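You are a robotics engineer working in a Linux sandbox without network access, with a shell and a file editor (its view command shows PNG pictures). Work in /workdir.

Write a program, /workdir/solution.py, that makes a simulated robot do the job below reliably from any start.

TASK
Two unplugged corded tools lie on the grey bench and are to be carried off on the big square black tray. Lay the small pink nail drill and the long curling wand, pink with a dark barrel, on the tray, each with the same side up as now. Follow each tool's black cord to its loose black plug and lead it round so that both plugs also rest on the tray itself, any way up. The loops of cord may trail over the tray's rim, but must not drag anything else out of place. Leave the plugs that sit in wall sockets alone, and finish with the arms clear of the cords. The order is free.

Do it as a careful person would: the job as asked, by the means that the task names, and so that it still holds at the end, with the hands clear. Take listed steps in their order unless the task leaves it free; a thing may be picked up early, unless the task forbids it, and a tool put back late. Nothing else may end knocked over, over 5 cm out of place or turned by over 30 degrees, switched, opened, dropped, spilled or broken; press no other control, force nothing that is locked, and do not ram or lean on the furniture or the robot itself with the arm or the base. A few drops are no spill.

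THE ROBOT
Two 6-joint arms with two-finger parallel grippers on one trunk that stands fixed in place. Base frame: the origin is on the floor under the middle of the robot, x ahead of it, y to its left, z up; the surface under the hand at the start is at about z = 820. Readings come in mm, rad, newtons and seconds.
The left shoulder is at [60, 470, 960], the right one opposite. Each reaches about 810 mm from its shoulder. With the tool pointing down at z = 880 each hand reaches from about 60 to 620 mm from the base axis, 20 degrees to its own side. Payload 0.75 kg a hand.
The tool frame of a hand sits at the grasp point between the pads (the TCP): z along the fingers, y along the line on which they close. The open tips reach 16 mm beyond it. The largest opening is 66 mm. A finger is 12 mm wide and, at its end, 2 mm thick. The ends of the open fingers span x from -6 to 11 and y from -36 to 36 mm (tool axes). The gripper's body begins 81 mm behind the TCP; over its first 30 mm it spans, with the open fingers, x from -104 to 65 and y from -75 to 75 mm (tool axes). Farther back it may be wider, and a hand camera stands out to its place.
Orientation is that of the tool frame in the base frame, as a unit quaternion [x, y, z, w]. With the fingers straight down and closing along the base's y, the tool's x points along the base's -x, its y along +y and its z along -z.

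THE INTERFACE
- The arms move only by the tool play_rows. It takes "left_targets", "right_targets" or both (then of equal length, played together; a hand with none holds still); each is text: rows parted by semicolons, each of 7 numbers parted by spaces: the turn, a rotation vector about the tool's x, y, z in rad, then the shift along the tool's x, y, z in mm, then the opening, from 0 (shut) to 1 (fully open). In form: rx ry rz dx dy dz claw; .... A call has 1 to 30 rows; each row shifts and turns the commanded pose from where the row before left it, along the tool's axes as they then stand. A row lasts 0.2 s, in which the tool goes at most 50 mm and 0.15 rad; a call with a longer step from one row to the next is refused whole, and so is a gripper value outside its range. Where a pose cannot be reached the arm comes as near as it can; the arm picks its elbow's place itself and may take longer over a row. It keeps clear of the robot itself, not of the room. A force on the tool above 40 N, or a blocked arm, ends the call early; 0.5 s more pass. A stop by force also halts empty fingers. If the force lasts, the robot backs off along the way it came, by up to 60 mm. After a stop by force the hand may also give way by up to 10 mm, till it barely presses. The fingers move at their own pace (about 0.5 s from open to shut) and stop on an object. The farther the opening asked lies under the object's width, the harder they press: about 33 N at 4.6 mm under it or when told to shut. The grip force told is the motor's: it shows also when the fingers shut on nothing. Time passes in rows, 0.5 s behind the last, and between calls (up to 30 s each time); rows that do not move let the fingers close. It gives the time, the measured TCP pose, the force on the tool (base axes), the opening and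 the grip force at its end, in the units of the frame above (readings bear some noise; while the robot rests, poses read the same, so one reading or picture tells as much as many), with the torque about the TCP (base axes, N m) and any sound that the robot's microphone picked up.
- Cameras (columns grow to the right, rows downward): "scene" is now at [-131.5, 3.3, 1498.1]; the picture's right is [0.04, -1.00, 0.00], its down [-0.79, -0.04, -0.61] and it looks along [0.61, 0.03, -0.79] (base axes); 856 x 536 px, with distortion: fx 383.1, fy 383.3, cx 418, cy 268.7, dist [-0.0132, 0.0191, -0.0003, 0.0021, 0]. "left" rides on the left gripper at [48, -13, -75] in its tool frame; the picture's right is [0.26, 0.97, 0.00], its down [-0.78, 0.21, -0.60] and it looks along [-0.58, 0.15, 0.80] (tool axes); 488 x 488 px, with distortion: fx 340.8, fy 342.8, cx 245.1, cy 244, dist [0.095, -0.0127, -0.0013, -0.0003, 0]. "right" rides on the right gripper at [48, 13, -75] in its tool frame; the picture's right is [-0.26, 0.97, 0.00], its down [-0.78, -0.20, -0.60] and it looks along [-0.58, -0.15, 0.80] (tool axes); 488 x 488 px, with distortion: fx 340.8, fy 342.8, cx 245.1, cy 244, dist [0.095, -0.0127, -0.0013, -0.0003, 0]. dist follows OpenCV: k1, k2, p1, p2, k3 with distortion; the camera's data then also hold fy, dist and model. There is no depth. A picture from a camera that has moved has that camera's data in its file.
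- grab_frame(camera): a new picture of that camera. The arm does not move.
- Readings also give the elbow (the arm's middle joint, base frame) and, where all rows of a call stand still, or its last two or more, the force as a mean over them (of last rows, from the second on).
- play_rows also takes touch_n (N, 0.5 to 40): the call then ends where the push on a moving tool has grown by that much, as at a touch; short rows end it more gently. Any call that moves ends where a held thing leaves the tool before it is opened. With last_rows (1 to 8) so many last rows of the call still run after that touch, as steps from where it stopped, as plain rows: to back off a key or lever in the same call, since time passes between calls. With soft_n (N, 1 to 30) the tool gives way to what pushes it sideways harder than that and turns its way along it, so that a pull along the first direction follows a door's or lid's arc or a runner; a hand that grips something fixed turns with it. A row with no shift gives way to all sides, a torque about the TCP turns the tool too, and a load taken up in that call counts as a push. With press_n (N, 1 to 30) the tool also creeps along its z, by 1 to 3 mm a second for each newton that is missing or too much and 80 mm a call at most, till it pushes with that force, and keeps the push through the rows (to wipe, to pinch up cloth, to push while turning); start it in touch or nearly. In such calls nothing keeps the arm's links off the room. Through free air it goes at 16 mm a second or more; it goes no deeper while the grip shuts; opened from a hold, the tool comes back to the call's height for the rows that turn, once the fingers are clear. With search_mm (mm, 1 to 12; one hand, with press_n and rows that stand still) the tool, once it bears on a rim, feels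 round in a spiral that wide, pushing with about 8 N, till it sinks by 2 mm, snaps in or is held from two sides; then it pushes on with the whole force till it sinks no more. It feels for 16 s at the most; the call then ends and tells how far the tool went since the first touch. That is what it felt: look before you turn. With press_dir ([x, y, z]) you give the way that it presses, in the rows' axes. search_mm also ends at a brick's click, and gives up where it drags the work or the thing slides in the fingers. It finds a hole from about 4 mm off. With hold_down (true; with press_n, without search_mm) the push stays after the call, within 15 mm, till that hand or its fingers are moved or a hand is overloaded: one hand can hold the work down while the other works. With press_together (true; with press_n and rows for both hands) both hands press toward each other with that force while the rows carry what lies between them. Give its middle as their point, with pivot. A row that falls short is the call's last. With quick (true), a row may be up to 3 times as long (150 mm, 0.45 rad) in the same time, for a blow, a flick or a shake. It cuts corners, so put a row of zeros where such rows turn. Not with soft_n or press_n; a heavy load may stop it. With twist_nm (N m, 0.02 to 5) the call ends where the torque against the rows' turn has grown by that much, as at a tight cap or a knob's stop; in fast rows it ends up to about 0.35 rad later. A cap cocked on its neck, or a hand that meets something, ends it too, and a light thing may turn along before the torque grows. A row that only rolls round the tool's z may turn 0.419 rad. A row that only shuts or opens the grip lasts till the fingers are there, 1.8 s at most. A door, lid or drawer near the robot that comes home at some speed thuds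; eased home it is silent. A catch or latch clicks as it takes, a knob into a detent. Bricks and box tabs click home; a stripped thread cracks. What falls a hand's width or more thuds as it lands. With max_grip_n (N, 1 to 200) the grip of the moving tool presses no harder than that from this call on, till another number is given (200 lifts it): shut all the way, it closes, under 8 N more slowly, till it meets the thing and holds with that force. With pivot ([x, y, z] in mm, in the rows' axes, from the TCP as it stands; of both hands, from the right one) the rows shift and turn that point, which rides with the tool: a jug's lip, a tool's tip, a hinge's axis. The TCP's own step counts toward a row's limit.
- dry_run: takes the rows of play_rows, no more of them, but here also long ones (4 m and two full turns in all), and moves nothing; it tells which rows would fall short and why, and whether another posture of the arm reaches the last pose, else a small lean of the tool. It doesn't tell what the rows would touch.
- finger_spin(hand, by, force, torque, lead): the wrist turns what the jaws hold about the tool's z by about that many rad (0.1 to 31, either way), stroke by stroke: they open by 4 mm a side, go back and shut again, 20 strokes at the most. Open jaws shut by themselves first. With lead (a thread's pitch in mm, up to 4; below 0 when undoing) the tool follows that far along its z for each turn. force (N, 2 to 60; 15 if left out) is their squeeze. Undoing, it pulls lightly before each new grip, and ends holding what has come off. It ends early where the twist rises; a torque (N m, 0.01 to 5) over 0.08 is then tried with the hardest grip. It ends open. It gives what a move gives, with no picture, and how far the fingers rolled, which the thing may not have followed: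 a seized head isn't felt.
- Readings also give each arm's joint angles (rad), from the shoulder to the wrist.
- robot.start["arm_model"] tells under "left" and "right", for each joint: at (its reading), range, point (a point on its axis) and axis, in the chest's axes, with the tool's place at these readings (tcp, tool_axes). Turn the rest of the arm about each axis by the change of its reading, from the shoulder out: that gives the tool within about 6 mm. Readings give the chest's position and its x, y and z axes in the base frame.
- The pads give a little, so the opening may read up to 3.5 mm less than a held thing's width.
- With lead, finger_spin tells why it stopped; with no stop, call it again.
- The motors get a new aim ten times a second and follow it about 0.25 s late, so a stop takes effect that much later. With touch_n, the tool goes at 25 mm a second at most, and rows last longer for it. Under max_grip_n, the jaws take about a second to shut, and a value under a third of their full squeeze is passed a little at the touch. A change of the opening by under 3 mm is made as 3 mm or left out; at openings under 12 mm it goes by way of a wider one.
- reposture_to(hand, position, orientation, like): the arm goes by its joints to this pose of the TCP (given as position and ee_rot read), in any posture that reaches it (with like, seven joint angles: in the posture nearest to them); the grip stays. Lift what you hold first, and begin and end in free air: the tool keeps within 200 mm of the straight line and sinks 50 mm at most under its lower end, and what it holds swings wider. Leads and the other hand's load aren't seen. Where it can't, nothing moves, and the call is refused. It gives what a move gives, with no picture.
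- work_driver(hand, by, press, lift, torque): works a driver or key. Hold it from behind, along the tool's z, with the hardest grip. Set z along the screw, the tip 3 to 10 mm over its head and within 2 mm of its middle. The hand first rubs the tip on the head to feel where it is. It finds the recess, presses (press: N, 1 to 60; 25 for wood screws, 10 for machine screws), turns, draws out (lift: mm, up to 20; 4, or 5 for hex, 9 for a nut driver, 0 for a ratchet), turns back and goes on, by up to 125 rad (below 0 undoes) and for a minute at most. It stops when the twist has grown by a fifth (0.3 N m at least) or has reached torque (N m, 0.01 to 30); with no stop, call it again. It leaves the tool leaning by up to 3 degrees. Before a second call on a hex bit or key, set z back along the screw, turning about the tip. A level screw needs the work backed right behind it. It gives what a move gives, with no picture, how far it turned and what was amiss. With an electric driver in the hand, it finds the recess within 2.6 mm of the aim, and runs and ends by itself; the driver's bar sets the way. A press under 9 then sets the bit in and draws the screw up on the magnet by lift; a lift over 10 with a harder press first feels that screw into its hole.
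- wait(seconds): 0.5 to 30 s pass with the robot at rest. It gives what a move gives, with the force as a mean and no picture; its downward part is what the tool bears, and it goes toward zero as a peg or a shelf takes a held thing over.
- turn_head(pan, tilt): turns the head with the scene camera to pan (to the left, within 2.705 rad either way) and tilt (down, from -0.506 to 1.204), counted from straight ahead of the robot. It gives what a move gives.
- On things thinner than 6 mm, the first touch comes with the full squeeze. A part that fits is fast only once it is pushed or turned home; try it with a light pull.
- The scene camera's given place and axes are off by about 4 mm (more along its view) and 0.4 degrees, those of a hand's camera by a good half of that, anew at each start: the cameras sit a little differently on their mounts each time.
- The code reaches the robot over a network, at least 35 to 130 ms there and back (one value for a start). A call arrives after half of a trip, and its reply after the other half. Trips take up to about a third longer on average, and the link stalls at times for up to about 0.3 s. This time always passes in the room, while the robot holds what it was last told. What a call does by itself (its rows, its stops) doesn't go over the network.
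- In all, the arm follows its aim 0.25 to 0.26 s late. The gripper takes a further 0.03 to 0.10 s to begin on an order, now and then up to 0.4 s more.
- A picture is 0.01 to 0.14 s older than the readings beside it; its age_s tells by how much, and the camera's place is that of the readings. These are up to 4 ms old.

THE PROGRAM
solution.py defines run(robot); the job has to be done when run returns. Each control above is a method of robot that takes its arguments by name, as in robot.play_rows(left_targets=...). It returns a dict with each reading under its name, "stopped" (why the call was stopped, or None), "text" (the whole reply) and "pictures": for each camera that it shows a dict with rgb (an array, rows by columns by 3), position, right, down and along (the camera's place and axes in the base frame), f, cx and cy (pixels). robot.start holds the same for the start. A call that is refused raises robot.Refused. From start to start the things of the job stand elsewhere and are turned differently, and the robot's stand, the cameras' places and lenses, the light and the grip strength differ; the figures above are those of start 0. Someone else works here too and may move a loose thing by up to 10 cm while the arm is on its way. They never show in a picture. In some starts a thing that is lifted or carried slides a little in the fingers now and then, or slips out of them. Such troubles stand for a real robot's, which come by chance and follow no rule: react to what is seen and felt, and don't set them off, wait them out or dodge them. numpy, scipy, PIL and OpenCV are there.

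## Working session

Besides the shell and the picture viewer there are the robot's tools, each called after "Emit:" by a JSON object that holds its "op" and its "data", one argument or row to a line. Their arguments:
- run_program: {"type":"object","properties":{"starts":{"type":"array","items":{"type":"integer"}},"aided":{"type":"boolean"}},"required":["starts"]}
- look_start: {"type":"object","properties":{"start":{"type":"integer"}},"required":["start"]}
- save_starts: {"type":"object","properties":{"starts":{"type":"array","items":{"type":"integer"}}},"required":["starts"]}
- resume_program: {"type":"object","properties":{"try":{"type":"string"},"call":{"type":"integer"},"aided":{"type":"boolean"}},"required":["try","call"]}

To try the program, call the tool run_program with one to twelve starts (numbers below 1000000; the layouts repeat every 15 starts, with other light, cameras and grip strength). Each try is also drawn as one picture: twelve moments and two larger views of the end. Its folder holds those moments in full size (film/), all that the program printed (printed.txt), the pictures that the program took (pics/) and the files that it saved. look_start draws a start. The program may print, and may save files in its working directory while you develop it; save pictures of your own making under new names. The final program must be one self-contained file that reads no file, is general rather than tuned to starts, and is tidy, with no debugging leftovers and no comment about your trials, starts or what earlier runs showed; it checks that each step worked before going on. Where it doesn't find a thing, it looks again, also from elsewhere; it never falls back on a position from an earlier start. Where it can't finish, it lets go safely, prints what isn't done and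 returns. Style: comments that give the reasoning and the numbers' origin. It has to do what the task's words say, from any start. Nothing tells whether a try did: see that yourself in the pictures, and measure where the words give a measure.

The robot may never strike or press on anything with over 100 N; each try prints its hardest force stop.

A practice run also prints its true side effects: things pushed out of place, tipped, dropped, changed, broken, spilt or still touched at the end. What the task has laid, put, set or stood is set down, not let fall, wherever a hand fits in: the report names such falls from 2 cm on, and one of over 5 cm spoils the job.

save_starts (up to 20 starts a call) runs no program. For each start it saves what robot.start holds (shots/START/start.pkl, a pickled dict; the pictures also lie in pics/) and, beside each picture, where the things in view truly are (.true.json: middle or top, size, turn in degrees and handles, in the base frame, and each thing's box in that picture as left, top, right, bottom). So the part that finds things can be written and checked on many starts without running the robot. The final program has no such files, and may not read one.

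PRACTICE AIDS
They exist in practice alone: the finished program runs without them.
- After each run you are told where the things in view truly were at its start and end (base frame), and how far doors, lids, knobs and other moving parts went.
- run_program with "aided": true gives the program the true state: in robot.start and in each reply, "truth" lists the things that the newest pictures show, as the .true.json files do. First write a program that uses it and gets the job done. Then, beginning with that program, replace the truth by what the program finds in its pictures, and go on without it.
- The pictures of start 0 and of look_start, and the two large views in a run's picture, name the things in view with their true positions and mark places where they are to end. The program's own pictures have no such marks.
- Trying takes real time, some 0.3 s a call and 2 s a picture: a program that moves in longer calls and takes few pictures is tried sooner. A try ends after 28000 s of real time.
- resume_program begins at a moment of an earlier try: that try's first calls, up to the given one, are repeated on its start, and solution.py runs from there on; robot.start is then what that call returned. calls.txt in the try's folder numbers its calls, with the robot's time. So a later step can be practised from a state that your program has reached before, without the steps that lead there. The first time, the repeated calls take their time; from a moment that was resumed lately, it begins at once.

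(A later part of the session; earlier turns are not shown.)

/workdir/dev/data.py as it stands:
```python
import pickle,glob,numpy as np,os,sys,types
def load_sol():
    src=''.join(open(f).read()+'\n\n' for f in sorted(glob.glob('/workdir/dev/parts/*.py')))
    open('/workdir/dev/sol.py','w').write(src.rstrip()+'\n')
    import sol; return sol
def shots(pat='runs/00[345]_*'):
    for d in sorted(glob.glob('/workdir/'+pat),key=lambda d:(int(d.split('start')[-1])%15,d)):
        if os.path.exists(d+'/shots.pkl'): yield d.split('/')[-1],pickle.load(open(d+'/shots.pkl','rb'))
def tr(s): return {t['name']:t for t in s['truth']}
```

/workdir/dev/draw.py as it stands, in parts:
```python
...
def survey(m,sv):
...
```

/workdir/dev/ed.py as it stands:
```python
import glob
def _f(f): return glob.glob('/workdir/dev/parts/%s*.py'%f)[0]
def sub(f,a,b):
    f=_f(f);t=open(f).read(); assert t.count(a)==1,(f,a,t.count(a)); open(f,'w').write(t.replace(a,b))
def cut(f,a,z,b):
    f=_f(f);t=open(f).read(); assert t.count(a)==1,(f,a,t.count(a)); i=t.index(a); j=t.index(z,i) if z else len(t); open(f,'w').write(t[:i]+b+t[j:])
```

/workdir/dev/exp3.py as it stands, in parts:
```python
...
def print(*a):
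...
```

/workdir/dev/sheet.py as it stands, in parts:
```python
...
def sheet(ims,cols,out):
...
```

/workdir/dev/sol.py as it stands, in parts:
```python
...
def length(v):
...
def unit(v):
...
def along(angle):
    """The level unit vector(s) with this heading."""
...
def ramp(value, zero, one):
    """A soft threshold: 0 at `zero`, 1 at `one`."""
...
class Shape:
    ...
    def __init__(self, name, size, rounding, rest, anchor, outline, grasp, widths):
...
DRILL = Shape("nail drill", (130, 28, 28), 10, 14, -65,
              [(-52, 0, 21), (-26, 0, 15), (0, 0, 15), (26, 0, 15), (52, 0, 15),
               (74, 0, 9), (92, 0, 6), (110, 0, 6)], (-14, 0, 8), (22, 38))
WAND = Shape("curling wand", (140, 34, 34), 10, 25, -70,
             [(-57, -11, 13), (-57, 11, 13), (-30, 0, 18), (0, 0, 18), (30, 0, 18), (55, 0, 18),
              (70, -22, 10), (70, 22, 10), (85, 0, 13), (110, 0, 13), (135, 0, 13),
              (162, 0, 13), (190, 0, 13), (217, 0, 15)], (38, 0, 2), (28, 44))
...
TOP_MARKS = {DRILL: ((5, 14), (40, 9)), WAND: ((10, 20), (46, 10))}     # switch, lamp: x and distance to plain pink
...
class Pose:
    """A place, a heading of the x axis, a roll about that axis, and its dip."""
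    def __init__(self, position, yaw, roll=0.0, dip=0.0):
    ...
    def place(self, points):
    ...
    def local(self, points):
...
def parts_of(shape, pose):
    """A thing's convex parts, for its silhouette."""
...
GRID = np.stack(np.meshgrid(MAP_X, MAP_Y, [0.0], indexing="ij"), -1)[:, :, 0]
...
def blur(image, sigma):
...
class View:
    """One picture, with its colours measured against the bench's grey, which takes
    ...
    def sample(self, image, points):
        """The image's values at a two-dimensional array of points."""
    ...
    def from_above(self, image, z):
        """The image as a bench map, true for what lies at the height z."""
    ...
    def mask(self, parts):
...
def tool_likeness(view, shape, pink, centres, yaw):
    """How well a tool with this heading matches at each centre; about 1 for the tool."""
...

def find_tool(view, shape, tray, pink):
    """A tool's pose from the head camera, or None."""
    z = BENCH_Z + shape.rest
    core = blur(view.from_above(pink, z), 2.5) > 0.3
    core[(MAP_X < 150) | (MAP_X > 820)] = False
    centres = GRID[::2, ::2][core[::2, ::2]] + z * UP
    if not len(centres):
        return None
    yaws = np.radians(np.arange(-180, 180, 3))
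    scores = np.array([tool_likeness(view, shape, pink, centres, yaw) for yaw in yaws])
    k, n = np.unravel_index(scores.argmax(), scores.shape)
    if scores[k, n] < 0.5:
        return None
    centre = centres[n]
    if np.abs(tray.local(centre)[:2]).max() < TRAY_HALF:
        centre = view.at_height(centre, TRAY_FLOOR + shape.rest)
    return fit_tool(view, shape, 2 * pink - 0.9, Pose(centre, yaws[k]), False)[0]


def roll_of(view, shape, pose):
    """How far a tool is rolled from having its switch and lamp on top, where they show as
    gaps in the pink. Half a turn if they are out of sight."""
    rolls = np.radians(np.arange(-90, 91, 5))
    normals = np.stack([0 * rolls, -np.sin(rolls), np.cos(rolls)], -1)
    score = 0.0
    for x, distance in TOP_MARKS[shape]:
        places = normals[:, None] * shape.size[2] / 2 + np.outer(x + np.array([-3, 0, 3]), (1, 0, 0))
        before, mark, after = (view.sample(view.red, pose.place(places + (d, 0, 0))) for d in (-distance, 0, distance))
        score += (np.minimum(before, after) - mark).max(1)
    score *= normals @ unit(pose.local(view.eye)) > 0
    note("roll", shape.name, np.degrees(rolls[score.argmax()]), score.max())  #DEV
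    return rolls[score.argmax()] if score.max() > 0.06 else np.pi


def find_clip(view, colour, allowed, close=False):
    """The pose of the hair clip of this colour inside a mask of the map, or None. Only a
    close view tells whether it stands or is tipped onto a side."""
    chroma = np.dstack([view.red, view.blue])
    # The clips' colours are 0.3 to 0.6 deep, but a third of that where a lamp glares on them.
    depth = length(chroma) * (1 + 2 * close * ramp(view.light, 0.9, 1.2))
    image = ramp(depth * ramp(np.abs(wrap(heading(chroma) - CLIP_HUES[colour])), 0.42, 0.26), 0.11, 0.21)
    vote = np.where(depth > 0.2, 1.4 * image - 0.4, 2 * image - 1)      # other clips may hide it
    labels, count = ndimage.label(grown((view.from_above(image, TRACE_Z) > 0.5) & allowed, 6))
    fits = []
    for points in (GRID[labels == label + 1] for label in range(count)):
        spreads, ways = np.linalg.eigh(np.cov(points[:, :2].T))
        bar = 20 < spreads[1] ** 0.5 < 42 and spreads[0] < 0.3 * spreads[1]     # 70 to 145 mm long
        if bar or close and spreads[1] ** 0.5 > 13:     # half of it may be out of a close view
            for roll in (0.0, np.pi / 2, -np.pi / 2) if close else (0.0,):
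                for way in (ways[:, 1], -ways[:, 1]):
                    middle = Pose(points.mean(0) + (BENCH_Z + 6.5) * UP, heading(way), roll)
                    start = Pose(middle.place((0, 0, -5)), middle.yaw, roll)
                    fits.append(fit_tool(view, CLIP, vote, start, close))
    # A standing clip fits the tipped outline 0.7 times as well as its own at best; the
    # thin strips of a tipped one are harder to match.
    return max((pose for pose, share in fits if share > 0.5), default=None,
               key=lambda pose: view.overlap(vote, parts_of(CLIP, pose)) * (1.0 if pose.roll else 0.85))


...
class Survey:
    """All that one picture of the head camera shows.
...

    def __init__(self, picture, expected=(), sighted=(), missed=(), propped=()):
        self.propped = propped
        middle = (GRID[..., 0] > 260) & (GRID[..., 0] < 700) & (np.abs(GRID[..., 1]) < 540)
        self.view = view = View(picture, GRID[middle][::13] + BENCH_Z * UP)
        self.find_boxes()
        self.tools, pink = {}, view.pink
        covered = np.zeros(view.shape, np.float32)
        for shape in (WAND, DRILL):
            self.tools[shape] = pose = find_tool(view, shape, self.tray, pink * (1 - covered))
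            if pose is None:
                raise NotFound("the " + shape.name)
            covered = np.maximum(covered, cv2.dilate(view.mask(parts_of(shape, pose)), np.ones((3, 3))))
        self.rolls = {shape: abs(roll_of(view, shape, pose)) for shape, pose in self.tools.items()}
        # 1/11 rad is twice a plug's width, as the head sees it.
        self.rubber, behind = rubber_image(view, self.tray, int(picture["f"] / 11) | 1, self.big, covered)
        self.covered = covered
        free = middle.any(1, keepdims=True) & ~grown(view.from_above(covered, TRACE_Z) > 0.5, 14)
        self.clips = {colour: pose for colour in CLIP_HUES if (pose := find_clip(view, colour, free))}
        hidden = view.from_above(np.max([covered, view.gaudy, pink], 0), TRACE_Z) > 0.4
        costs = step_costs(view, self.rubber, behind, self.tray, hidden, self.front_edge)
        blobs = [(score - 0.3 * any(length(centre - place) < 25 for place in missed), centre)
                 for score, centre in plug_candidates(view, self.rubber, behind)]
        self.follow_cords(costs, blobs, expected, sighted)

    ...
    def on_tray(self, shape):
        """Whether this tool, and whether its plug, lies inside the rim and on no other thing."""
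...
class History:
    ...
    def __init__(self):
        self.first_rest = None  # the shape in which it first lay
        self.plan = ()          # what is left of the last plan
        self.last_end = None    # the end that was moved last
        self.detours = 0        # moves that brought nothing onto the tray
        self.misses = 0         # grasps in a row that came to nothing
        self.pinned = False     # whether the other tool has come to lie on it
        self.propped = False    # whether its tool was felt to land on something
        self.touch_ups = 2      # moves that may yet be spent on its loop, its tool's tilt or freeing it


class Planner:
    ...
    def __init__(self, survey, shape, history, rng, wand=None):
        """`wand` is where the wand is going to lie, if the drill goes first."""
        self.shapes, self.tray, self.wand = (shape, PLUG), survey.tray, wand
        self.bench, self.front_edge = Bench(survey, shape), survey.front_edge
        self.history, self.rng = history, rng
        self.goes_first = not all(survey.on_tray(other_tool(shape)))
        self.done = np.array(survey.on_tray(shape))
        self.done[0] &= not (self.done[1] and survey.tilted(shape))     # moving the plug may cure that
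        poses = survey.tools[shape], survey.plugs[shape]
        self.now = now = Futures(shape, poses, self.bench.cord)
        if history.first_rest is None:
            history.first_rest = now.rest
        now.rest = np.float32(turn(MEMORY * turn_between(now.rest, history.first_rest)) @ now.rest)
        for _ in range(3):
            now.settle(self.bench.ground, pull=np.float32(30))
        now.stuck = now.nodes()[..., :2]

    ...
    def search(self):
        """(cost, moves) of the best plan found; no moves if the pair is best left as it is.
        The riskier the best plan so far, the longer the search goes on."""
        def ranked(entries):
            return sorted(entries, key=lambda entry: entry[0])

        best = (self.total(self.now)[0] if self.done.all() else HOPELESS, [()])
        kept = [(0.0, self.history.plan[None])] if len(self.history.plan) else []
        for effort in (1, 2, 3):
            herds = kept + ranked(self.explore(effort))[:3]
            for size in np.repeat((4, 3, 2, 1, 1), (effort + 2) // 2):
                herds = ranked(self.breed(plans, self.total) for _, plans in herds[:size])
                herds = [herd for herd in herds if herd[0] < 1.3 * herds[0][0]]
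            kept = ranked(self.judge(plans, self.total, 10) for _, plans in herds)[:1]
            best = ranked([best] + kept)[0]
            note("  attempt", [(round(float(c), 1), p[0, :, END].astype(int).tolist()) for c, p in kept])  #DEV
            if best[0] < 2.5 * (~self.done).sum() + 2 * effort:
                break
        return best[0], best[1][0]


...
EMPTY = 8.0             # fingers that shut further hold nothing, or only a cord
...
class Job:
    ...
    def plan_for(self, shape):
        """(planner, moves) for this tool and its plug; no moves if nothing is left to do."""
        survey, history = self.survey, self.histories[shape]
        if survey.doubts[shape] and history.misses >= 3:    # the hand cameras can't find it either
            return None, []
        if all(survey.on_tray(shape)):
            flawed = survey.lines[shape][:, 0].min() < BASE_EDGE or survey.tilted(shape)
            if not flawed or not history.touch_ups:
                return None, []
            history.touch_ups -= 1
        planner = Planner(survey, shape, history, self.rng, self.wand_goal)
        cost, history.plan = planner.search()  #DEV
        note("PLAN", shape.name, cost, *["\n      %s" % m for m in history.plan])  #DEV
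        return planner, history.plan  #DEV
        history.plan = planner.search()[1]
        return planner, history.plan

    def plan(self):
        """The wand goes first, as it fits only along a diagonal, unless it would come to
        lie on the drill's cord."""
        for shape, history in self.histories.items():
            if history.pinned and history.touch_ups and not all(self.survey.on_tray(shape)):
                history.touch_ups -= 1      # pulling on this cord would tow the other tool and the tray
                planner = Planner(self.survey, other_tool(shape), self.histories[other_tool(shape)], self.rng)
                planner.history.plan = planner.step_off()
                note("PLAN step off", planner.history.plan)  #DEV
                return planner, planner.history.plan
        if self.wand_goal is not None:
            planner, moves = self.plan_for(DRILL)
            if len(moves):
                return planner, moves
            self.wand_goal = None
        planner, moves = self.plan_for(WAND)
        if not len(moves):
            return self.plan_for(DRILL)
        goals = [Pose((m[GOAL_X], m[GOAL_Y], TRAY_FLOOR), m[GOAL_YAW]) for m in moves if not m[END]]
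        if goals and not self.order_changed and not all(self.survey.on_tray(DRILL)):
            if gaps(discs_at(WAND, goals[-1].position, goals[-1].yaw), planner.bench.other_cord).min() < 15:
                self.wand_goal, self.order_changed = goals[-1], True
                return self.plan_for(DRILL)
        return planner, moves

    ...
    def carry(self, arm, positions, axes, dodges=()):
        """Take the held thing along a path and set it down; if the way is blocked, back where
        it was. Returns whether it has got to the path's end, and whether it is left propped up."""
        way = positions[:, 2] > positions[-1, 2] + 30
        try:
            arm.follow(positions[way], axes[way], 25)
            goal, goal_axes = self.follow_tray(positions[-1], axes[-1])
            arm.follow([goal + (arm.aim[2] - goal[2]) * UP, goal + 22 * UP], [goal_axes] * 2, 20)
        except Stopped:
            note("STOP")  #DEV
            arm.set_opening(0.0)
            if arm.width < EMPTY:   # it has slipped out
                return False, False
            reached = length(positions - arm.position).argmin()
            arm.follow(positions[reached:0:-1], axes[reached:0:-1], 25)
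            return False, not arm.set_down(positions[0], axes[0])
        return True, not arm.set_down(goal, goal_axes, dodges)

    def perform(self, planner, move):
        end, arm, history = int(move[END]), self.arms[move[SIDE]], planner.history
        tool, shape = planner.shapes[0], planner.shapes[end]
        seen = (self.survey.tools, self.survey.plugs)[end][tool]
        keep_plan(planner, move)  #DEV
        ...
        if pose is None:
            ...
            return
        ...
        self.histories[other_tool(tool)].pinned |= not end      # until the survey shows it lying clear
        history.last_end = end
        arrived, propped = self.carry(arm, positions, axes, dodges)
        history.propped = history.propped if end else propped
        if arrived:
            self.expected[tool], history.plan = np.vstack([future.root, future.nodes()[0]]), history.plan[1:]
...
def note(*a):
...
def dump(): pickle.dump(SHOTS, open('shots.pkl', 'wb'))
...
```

View /workdir/view/a.png

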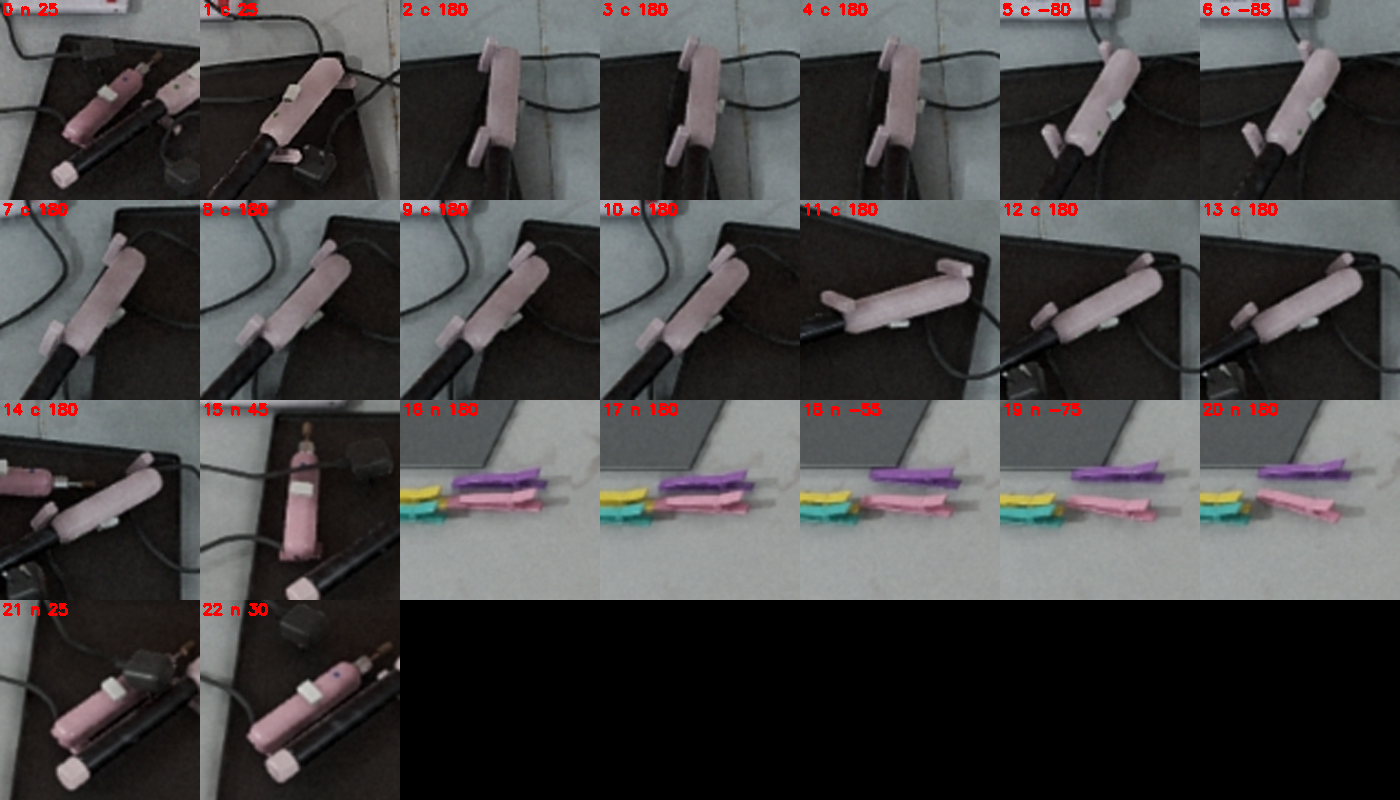

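```bash
cd /workdir/dev && cat > t48.py <<'E'
import pickle,numpy as np,cv2
from sheet import sheet
rows=pickle.load(open('t47.pkl','rb'));R=np.arange(-90,91,5);ims=[];A=[]
for name,i,n,sc,crop,z,lines,f in rows:
    t=sc.sum(0);old=R[t.argmax()] if t.max()>.06 else 180
    w=np.maximum(t-0.5*t.max(),0);new=(w@R)/w.sum() if t.max()>.06 else 180
    A.append((n[0]=='n',old,new))
    if abs(new)>=15 or abs(old)>=20:
        if '187' in name and i>20 and i!=33: continue
        print(len(ims),name,i,n[:4],old,round(new),round(float(t.max()),2))
        im=cv2.resize(crop,(200,200),interpolation=cv2.INTER_CUBIC);cv2.putText(im,'%d %s %d %d'%(len(ims),n[0],old,new),(2,14),0,.5,(255,0,0),2);ims.append(im)
sheet(ims[:42],7,'../view/a.png')
A=np.array(A,float)
for k in (0,1):
    B=A[(A[:,0]==k)&(abs(A[:,1])<50)];print(k,B[:,1:].std(0),np.percentile(abs(B[:,1:]),[90,99],axis=0))
E
python t48.py
```

```text
0 028_start198 30 nail 5 16 0.28
1 022_start169 28 nail 10 16 0.21
2 022_start169 31 nail 25 26 0.24
3 022_start169 35 nail 20 21 0.23
4 036_start215 16 nail 15 17 0.26
5 022_start172 10 curl 20 24 0.17
6 022_start172 14 curl 25 26 0.17
7 022_start172 18 curl 20 24 0.19
8 027_start187 20 curl 180 180 0.0
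9 027_start187 33 curl -80 -76 0.21
10 036_start218 24 nail 45 22 0.16
11 036_start218 28 nail 180 180 0.0
12 036_start218 30 nail 180 180 0.0
13 036_start218 33 nail -55 -55 0.06
14 036_start218 36 nail -75 -69 0.1
15 036_start218 39 nail 180 180 0.0
16 036_start218 42 nail 25 25 0.08
17 036_start218 46 nail 30 28 0.32
0 [3.37351177 3.7581131 ] [[ 5.          4.98879735]
 [10.95       11.81892982]]
1 [4.96273092 4.40779731] [[ 5.          8.09424789]
 [20.55       21.15592179]]
```

View /workdir/view/a.png

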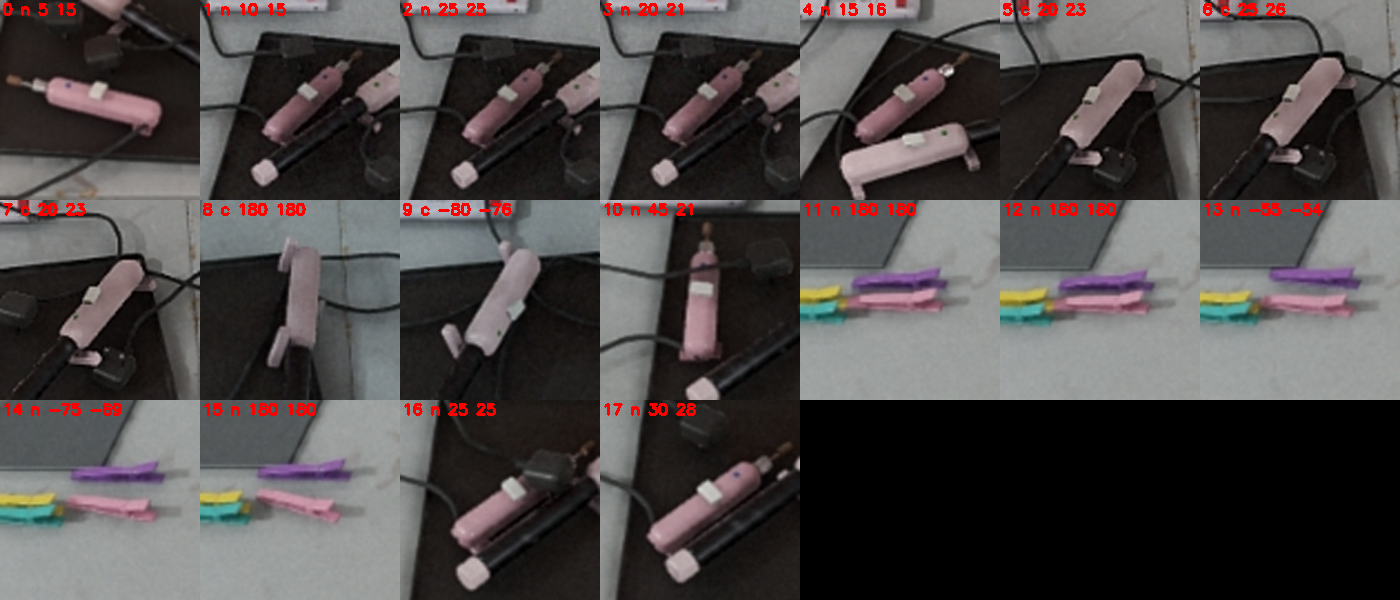

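```bash
cd /workdir/dev && cat > t48.py <<'E'
import pickle,numpy as np,cv2
rows=pickle.load(open('t47.pkl','rb'));R=np.arange(-90,91,5);ims=[];A=[]
def c(t):
    w=np.maximum(t-0.5*t.max(),1e-9);return (w@R)/w.sum()
for name,i,n,sc,crop,z,lines,f in rows:
    t=sc.sum(0);old=R[t.argmax()] if t.max()>.06 else 180
    cs=[c(s) for s in sc]
    if max(map(abs,cs))>=20 or abs(old)>=20:
        if '187' in name and i>20 and i!=33: continue
        print(name,i,n[:4],old,round(c(t)),np.round(cs),sc.max(1).round(2))
E
python t48.py
```

```text
022_start169 31 nail 25 26 [25. 27.] [0.18 0.07]
022_start169 35 nail 20 21 [20. 25.] [0.17 0.06]
036_start215 16 nail 15 17 [21. 12.] [0.2  0.07]
022_start172 10 curl 20 24 [19. 27.] [0.08 0.09]
022_start172 14 curl 25 26 [24. 28.] [0.09 0.08]
022_start172 18 curl 20 24 [19. 27.] [0.1 0.1]
023_start172 14 nail -10 -14 [ -7. -25.] [0.18 0.09]
027_start187 20 curl 180 -14 [-24. -30.] [0.01 0.01]
027_start187 33 curl -80 -76 [-75. -77.] [0.1  0.11]
036_start218 24 nail 45 22 [ 1. 17.] [0.14 0.07]
036_start218 28 nail 180 0 [42.  0.] [ 0.02 -0.  ]
036_start218 30 nail 180 0 [ 15. -28.] [0.03 0.04]
036_start218 33 nail -55 -55 [  0. -51.] [-0.    0.08]
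036_start218 36 nail -75 -69 [-63. -70.] [0.02 0.09]
036_start218 39 nail 180 0 [55. -1.] [0.02 0.02]
036_start218 42 nail 25 25 [ 25. -37.] [0.07 0.03]
036_start218 46 nail 30 28 [29. 28.] [0.22 0.1 ]
```

```bash
cd /workdir/dev && python - <<'E'
from ed import *
cut('30','    score = 0.0\n    for x, distance in TOP_MARKS','def find_clip','''    facing, middles, depths = normals @ unit(pose.local(view.eye)) > 0, [], []
    for x, distance in TOP_MARKS[shape]:
        places = normals[:, None] * shape.size[2] / 2 + np.outer(x + np.array([-3, 0, 3]), (1, 0, 0))
        before, mark, after = (view.sample(view.red, pose.place(places + (d, 0, 0))) for d in (-distance, 0, distance))
        gap = np.maximum(np.minimum(before, after) - mark, 0).max(1) * facing
        middles.append(np.average(rolls, weights=np.maximum(gap - gap.max() / 2, 1e-9)))
        depths.append(gap.max())
    note("roll", shape.name, np.degrees(middles).round(), np.array(depths))  #DEV
    return np.average(middles, weights=depths) if sum(depths) > 0.06 else np.pi


''')
E
cat > t49.py <<'E'
from data import *
m=load_sol()
out=[]
for name,sh in shots('runs/0[23]*'):
    for i,s in enumerate(sh):
        if s['tag']!='survey' or 'tools' not in s: continue
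        middle=(m.GRID[...,0]>260)&(m.GRID[...,0]<700)&(np.abs(m.GRID[...,1])<540)
        view=m.View(s['pic'],m.GRID[middle][::13]+m.BENCH_Z*m.UP)
        f=s['tools']['curling wand'];w=m.Pose(f[:3],f[3])
        import cv2
        pink=view.pink*(1-cv2.dilate(view.mask(m.parts_of(m.WAND,w)),np.ones((3,3))))
        z=m.BENCH_Z+14
        core=m.blur(view.from_above(pink,z),2.5)>0.3; core[(m.MAP_X<150)|(m.MAP_X>820)]=False
        centres=m.GRID[::2,::2][core[::2,::2]]+z*m.UP
        yaws=np.radians(np.arange(-180,180,3))
        sc=np.array([m.tool_likeness(view,m.DRILL,pink,centres,y) for y in yaws])
        k,n=np.unravel_index(sc.argmax(),sc.shape)
        far=m.length(centres-centres[n])>80
        k2,n2=np.unravel_index((sc-9*~far).argmax(),sc.shape)
        out.append((name,i,sc[k,n],centres[n],sc[k2,n2] if far.any() else -1,centres[n2]))
pickle.dump(out,open('t49.pkl','wb'))
for o in sorted(out,key=lambda o:o[2]-o[4])[:22]: print(o[0],o[1],round(o[2],2),o[3][:2],round(o[4],2),o[5][:2])
print(np.percentile([o[2] for o in out],[0,2,10,50]),np.percentile([o[4] for o in out],[50,90,98,100]))
E
time python t49.py
```

```text
036_start218 39 0.72 [464. 464.] 0.7 [404.  68.]
036_start218 42 0.71 [404.  68.] 0.68 [460. 464.]
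036_start218 28 0.76 [472. 472.] 0.7 [404.  68.]
036_start218 30 0.76 [472. 472.] 0.69 [400.  68.]
036_start218 33 0.81 [468. 476.] 0.7 [400.  68.]
036_start218 36 0.84 [464. 476.] 0.71 [404.  68.]
036_start218 24 0.96 [432. 108.] 0.76 [472. 472.]
029_start208 6 1.18 [456. 136.] 0.98 [468. 232.]
022_start169 35 0.83 [468.  52.] 0.62 [528. 428.]
035_start223 9 1.22 [292. 276.] 0.99 [364. 368.]
028_start206 24 1.07 [344. 120.] 0.83 [464. 492.]
028_start206 20 1.09 [348. 116.] 0.83 [464. 492.]
036_start220 19 0.97 [484. 120.] 0.7 [528. 532.]
035_start214 62 1.04 [456.  60.] 0.76 [508. 416.]
035_start236 20 1.1 [376. 120.] 0.82 [468. 472.]
035_start214 60 1.04 [456.  60.] 0.75 [508. 416.]
035_start221 20 1.12 [356. 136.] 0.83 [464. 480.]
027_start185 20 0.96 [360.  16.] 0.67 [524. 484.]
035_start236 24 1.11 [368. 124.] 0.81 [468. 472.]
035_start221 24 1.13 [352. 144.] 0.84 [464. 480.]
027_start185 16 0.97 [360.  12.] 0.67 [524. 484.]
035_start236 29 1.1 [368. 124.] 0.79 [468. 472.]
[0.70566893 0.83558474 1.03928862 1.17787743] [0.68024373 0.81219552 0.86267191 0.98575991]
real	3m18.536s
user	3m17.395s
sys	0m1.419s
```

```bash
cd /workdir/dev && python - <<'E'
from ed import *
sub('30','''def find_tool(view, shape, tray, pink):
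    """A tool's pose from the head camera, or None."""''','''def find_tool(view, shape, tray, pink, cord):
    """A tool's pose from the head camera, or None. `cord` is where its cord is expected, if known."""''')
sub('30','''    k, n = np.unravel_index(scores.argmax(), scores.shape)
    if scores[k, n] < 0.5:
        return None
    centre = centres[n]
''','''    if scores.max() < 0.5:
        return None
    if cord is not None:    # with a plug on top, the drill scores 0.15 less than the pink hair clip
        anchors = centres + shape.anchor[0] * along(yaws)[:, None]
        scores += 0.25 * (scores > 0.5) * ramp(length((anchors - cord[0])[..., :2]), 80, 45)
    k, n = np.unravel_index(scores.argmax(), scores.shape)
    centre = centres[n]
''')
sub('50','def __init__(self, picture, expected=(), sighted=(), missed=(), propped=()):','def __init__(self, picture, expected, sighted, missed, propped):')
sub('50','pink * (1 - covered))','pink * (1 - covered), expected.get(shape))')
sub('75','''        self.touch_ups = 2      # moves that may yet be spent on its loop, its tool's tilt or freeing it
''','''        self.touch_ups = 2      # moves that may yet be spent on its loop, its tool's tilt or freeing it
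        self.dropped = np.zeros(2, bool)    # the ends that have slipped out and are to be laid down anew
''')
sub('75','self.done = np.array(survey.on_tray(shape))\n','self.done = survey.on_tray(shape) & ~history.dropped\n')
sub('90','        if all(survey.on_tray(shape)):\n            flawed','        if all(survey.on_tray(shape)) and not history.dropped.any():\n            flawed')
cut('90','        cost, history.plan = planner.search()  #DEV','    def plan(self)','''        history.plan = planner.search()
        history.dropped &= len(history.plan) > 0    # what has fallen out of reach has to stay there
        return planner, history.plan

''')
sub('75','"""(cost, moves) of the best plan found; no moves if the pair is best left as it is.','"""The moves of the best plan found; none if the pair is best left as it is.')
sub('75','        return best[0], best[1][0]','        note("PLAN", self.shapes[0].name, best[0], *["\\n      %s" % m for m in best[1][0]])  #DEV\n        return best[1][0]')
sub('90','''            if arm.width < EMPTY:   # it has slipped out
                return False, False
''','''            if arm.width < EMPTY:   # it has slipped out
                raise
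''')
sub('90','''        history.last_end = end
        arrived, propped = self.carry(arm, positions, axes, dodges)
        history.propped = history.propped if end else propped
''','''        history.last_end, history.dropped[end] = end, True      # until it has been set down
        arrived, propped = self.carry(arm, positions, axes, dodges)
        history.propped, history.dropped[end] = history.propped if end else propped, False
''')
E
cat build.py; cat > t50.py <<'E'
from data import *
m=load_sol()
S={m.DRILL.name:m.DRILL,m.WAND.name:m.WAND}
for name,sh in shots('runs/'+sys.argv[1]):
    exp=None
    for i,s in enumerate(sh):
        if s['tag']!='survey' or 'tools' not in s: continue
        e={S[k]:v for k,v in s['expected'].items()}
        try: v=m.Survey(s['pic'],e,{S[k]:m.Pose(v[:3],*v[3:]) for k,v in s['sighted'].items()},s['missed'],[])
        except m.NotFound as x: print(name,i,x); continue
        d=[m.length(v.tools[k].position-s['tools'][k.name][:3]) for k in v.tools]
        if max(d)>3 or max(v.rolls.values())>0.3: print(name,i,np.round(d),[v.tools[k].position.round() for k in v.tools],np.degrees(list(v.rolls.values())).round(),[v.on_tray(k) for k in v.tools])
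E
time python t50.py '036*'
```

```text
import glob,re,sys
src=''.join(open(f).read().rstrip()+'\n\n\n' for f in sorted(glob.glob('/workdir/dev/parts/*.py')))
if 'final' in sys.argv:
    src=re.sub(r'#DEV-BEGIN.*?#DEV-END\n','',src,flags=re.S)
    src=''.join(l for l in src.splitlines(True) if '#DEV' not in l)
for f in sys.argv[1:]:
    if f.endswith('.py'): src+=open(f).read()
src=src.rstrip()+'\n';compile(src,'solution.py','exec');open('/workdir/solution.py','w').write(src);print(len(src.splitlines()),'lines')
036_start215 16 [0. 0.] [array([384.,  71., 849.]), array([470.,  81., 838.])] [ 9. 18.] [[True, np.True_], [np.True_, np.False_]]
036_start218 28 [  0. 411.] [array([462., -70., 849.]), array([406.,  70., 838.])] [ 3. 23.] [[True, np.True_], [np.True_, np.False_]]
036_start218 33 [0. 0.] [array([462., -70., 849.]), array([474., 490., 834.])] [ 4. 51.] [[True, np.True_], [np.False_, np.True_]]
036_start218 36 [0. 0.] [array([462., -70., 849.]), array([476., 495., 834.])] [ 3. 69.] [[True, np.True_], [np.False_, np.True_]]
036_start218 39 [0. 0.] [array([462., -70., 849.]), array([472., 481., 834.])] [  5. 180.] [[True, np.True_], [np.False_, np.True_]]
036_start218 42 [  0. 430.] [array([462., -70., 849.]), array([479., 495., 834.])] [  3. 180.] [[True, np.True_], [np.False_, np.True_]]
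036_start218 46 [0. 0.] [array([464., -73., 849.]), array([393.,  76., 838.])] [ 1. 28.] [[True, np.True_], [np.True_, np.True_]]
real	3m58.680s
user	3m39.829s
sys	0m19.917s
```

```bash
cd /workdir/dev && python - <<'E'
from ed import *
sub('30','''    if cord is not None:    # with a plug on top, the drill scores 0.15 less than the pink hair clip
''','''    if cord is not None:
        # The drill scores 0.2 more than the pink hair clip, but 0.13 less with a plug on top.
''')
sub('30','scores += 0.25 * (scores > 0.5)','scores += 0.18 * (scores > 0.5)')
E
python build.py
```

```text
2340 lines
```

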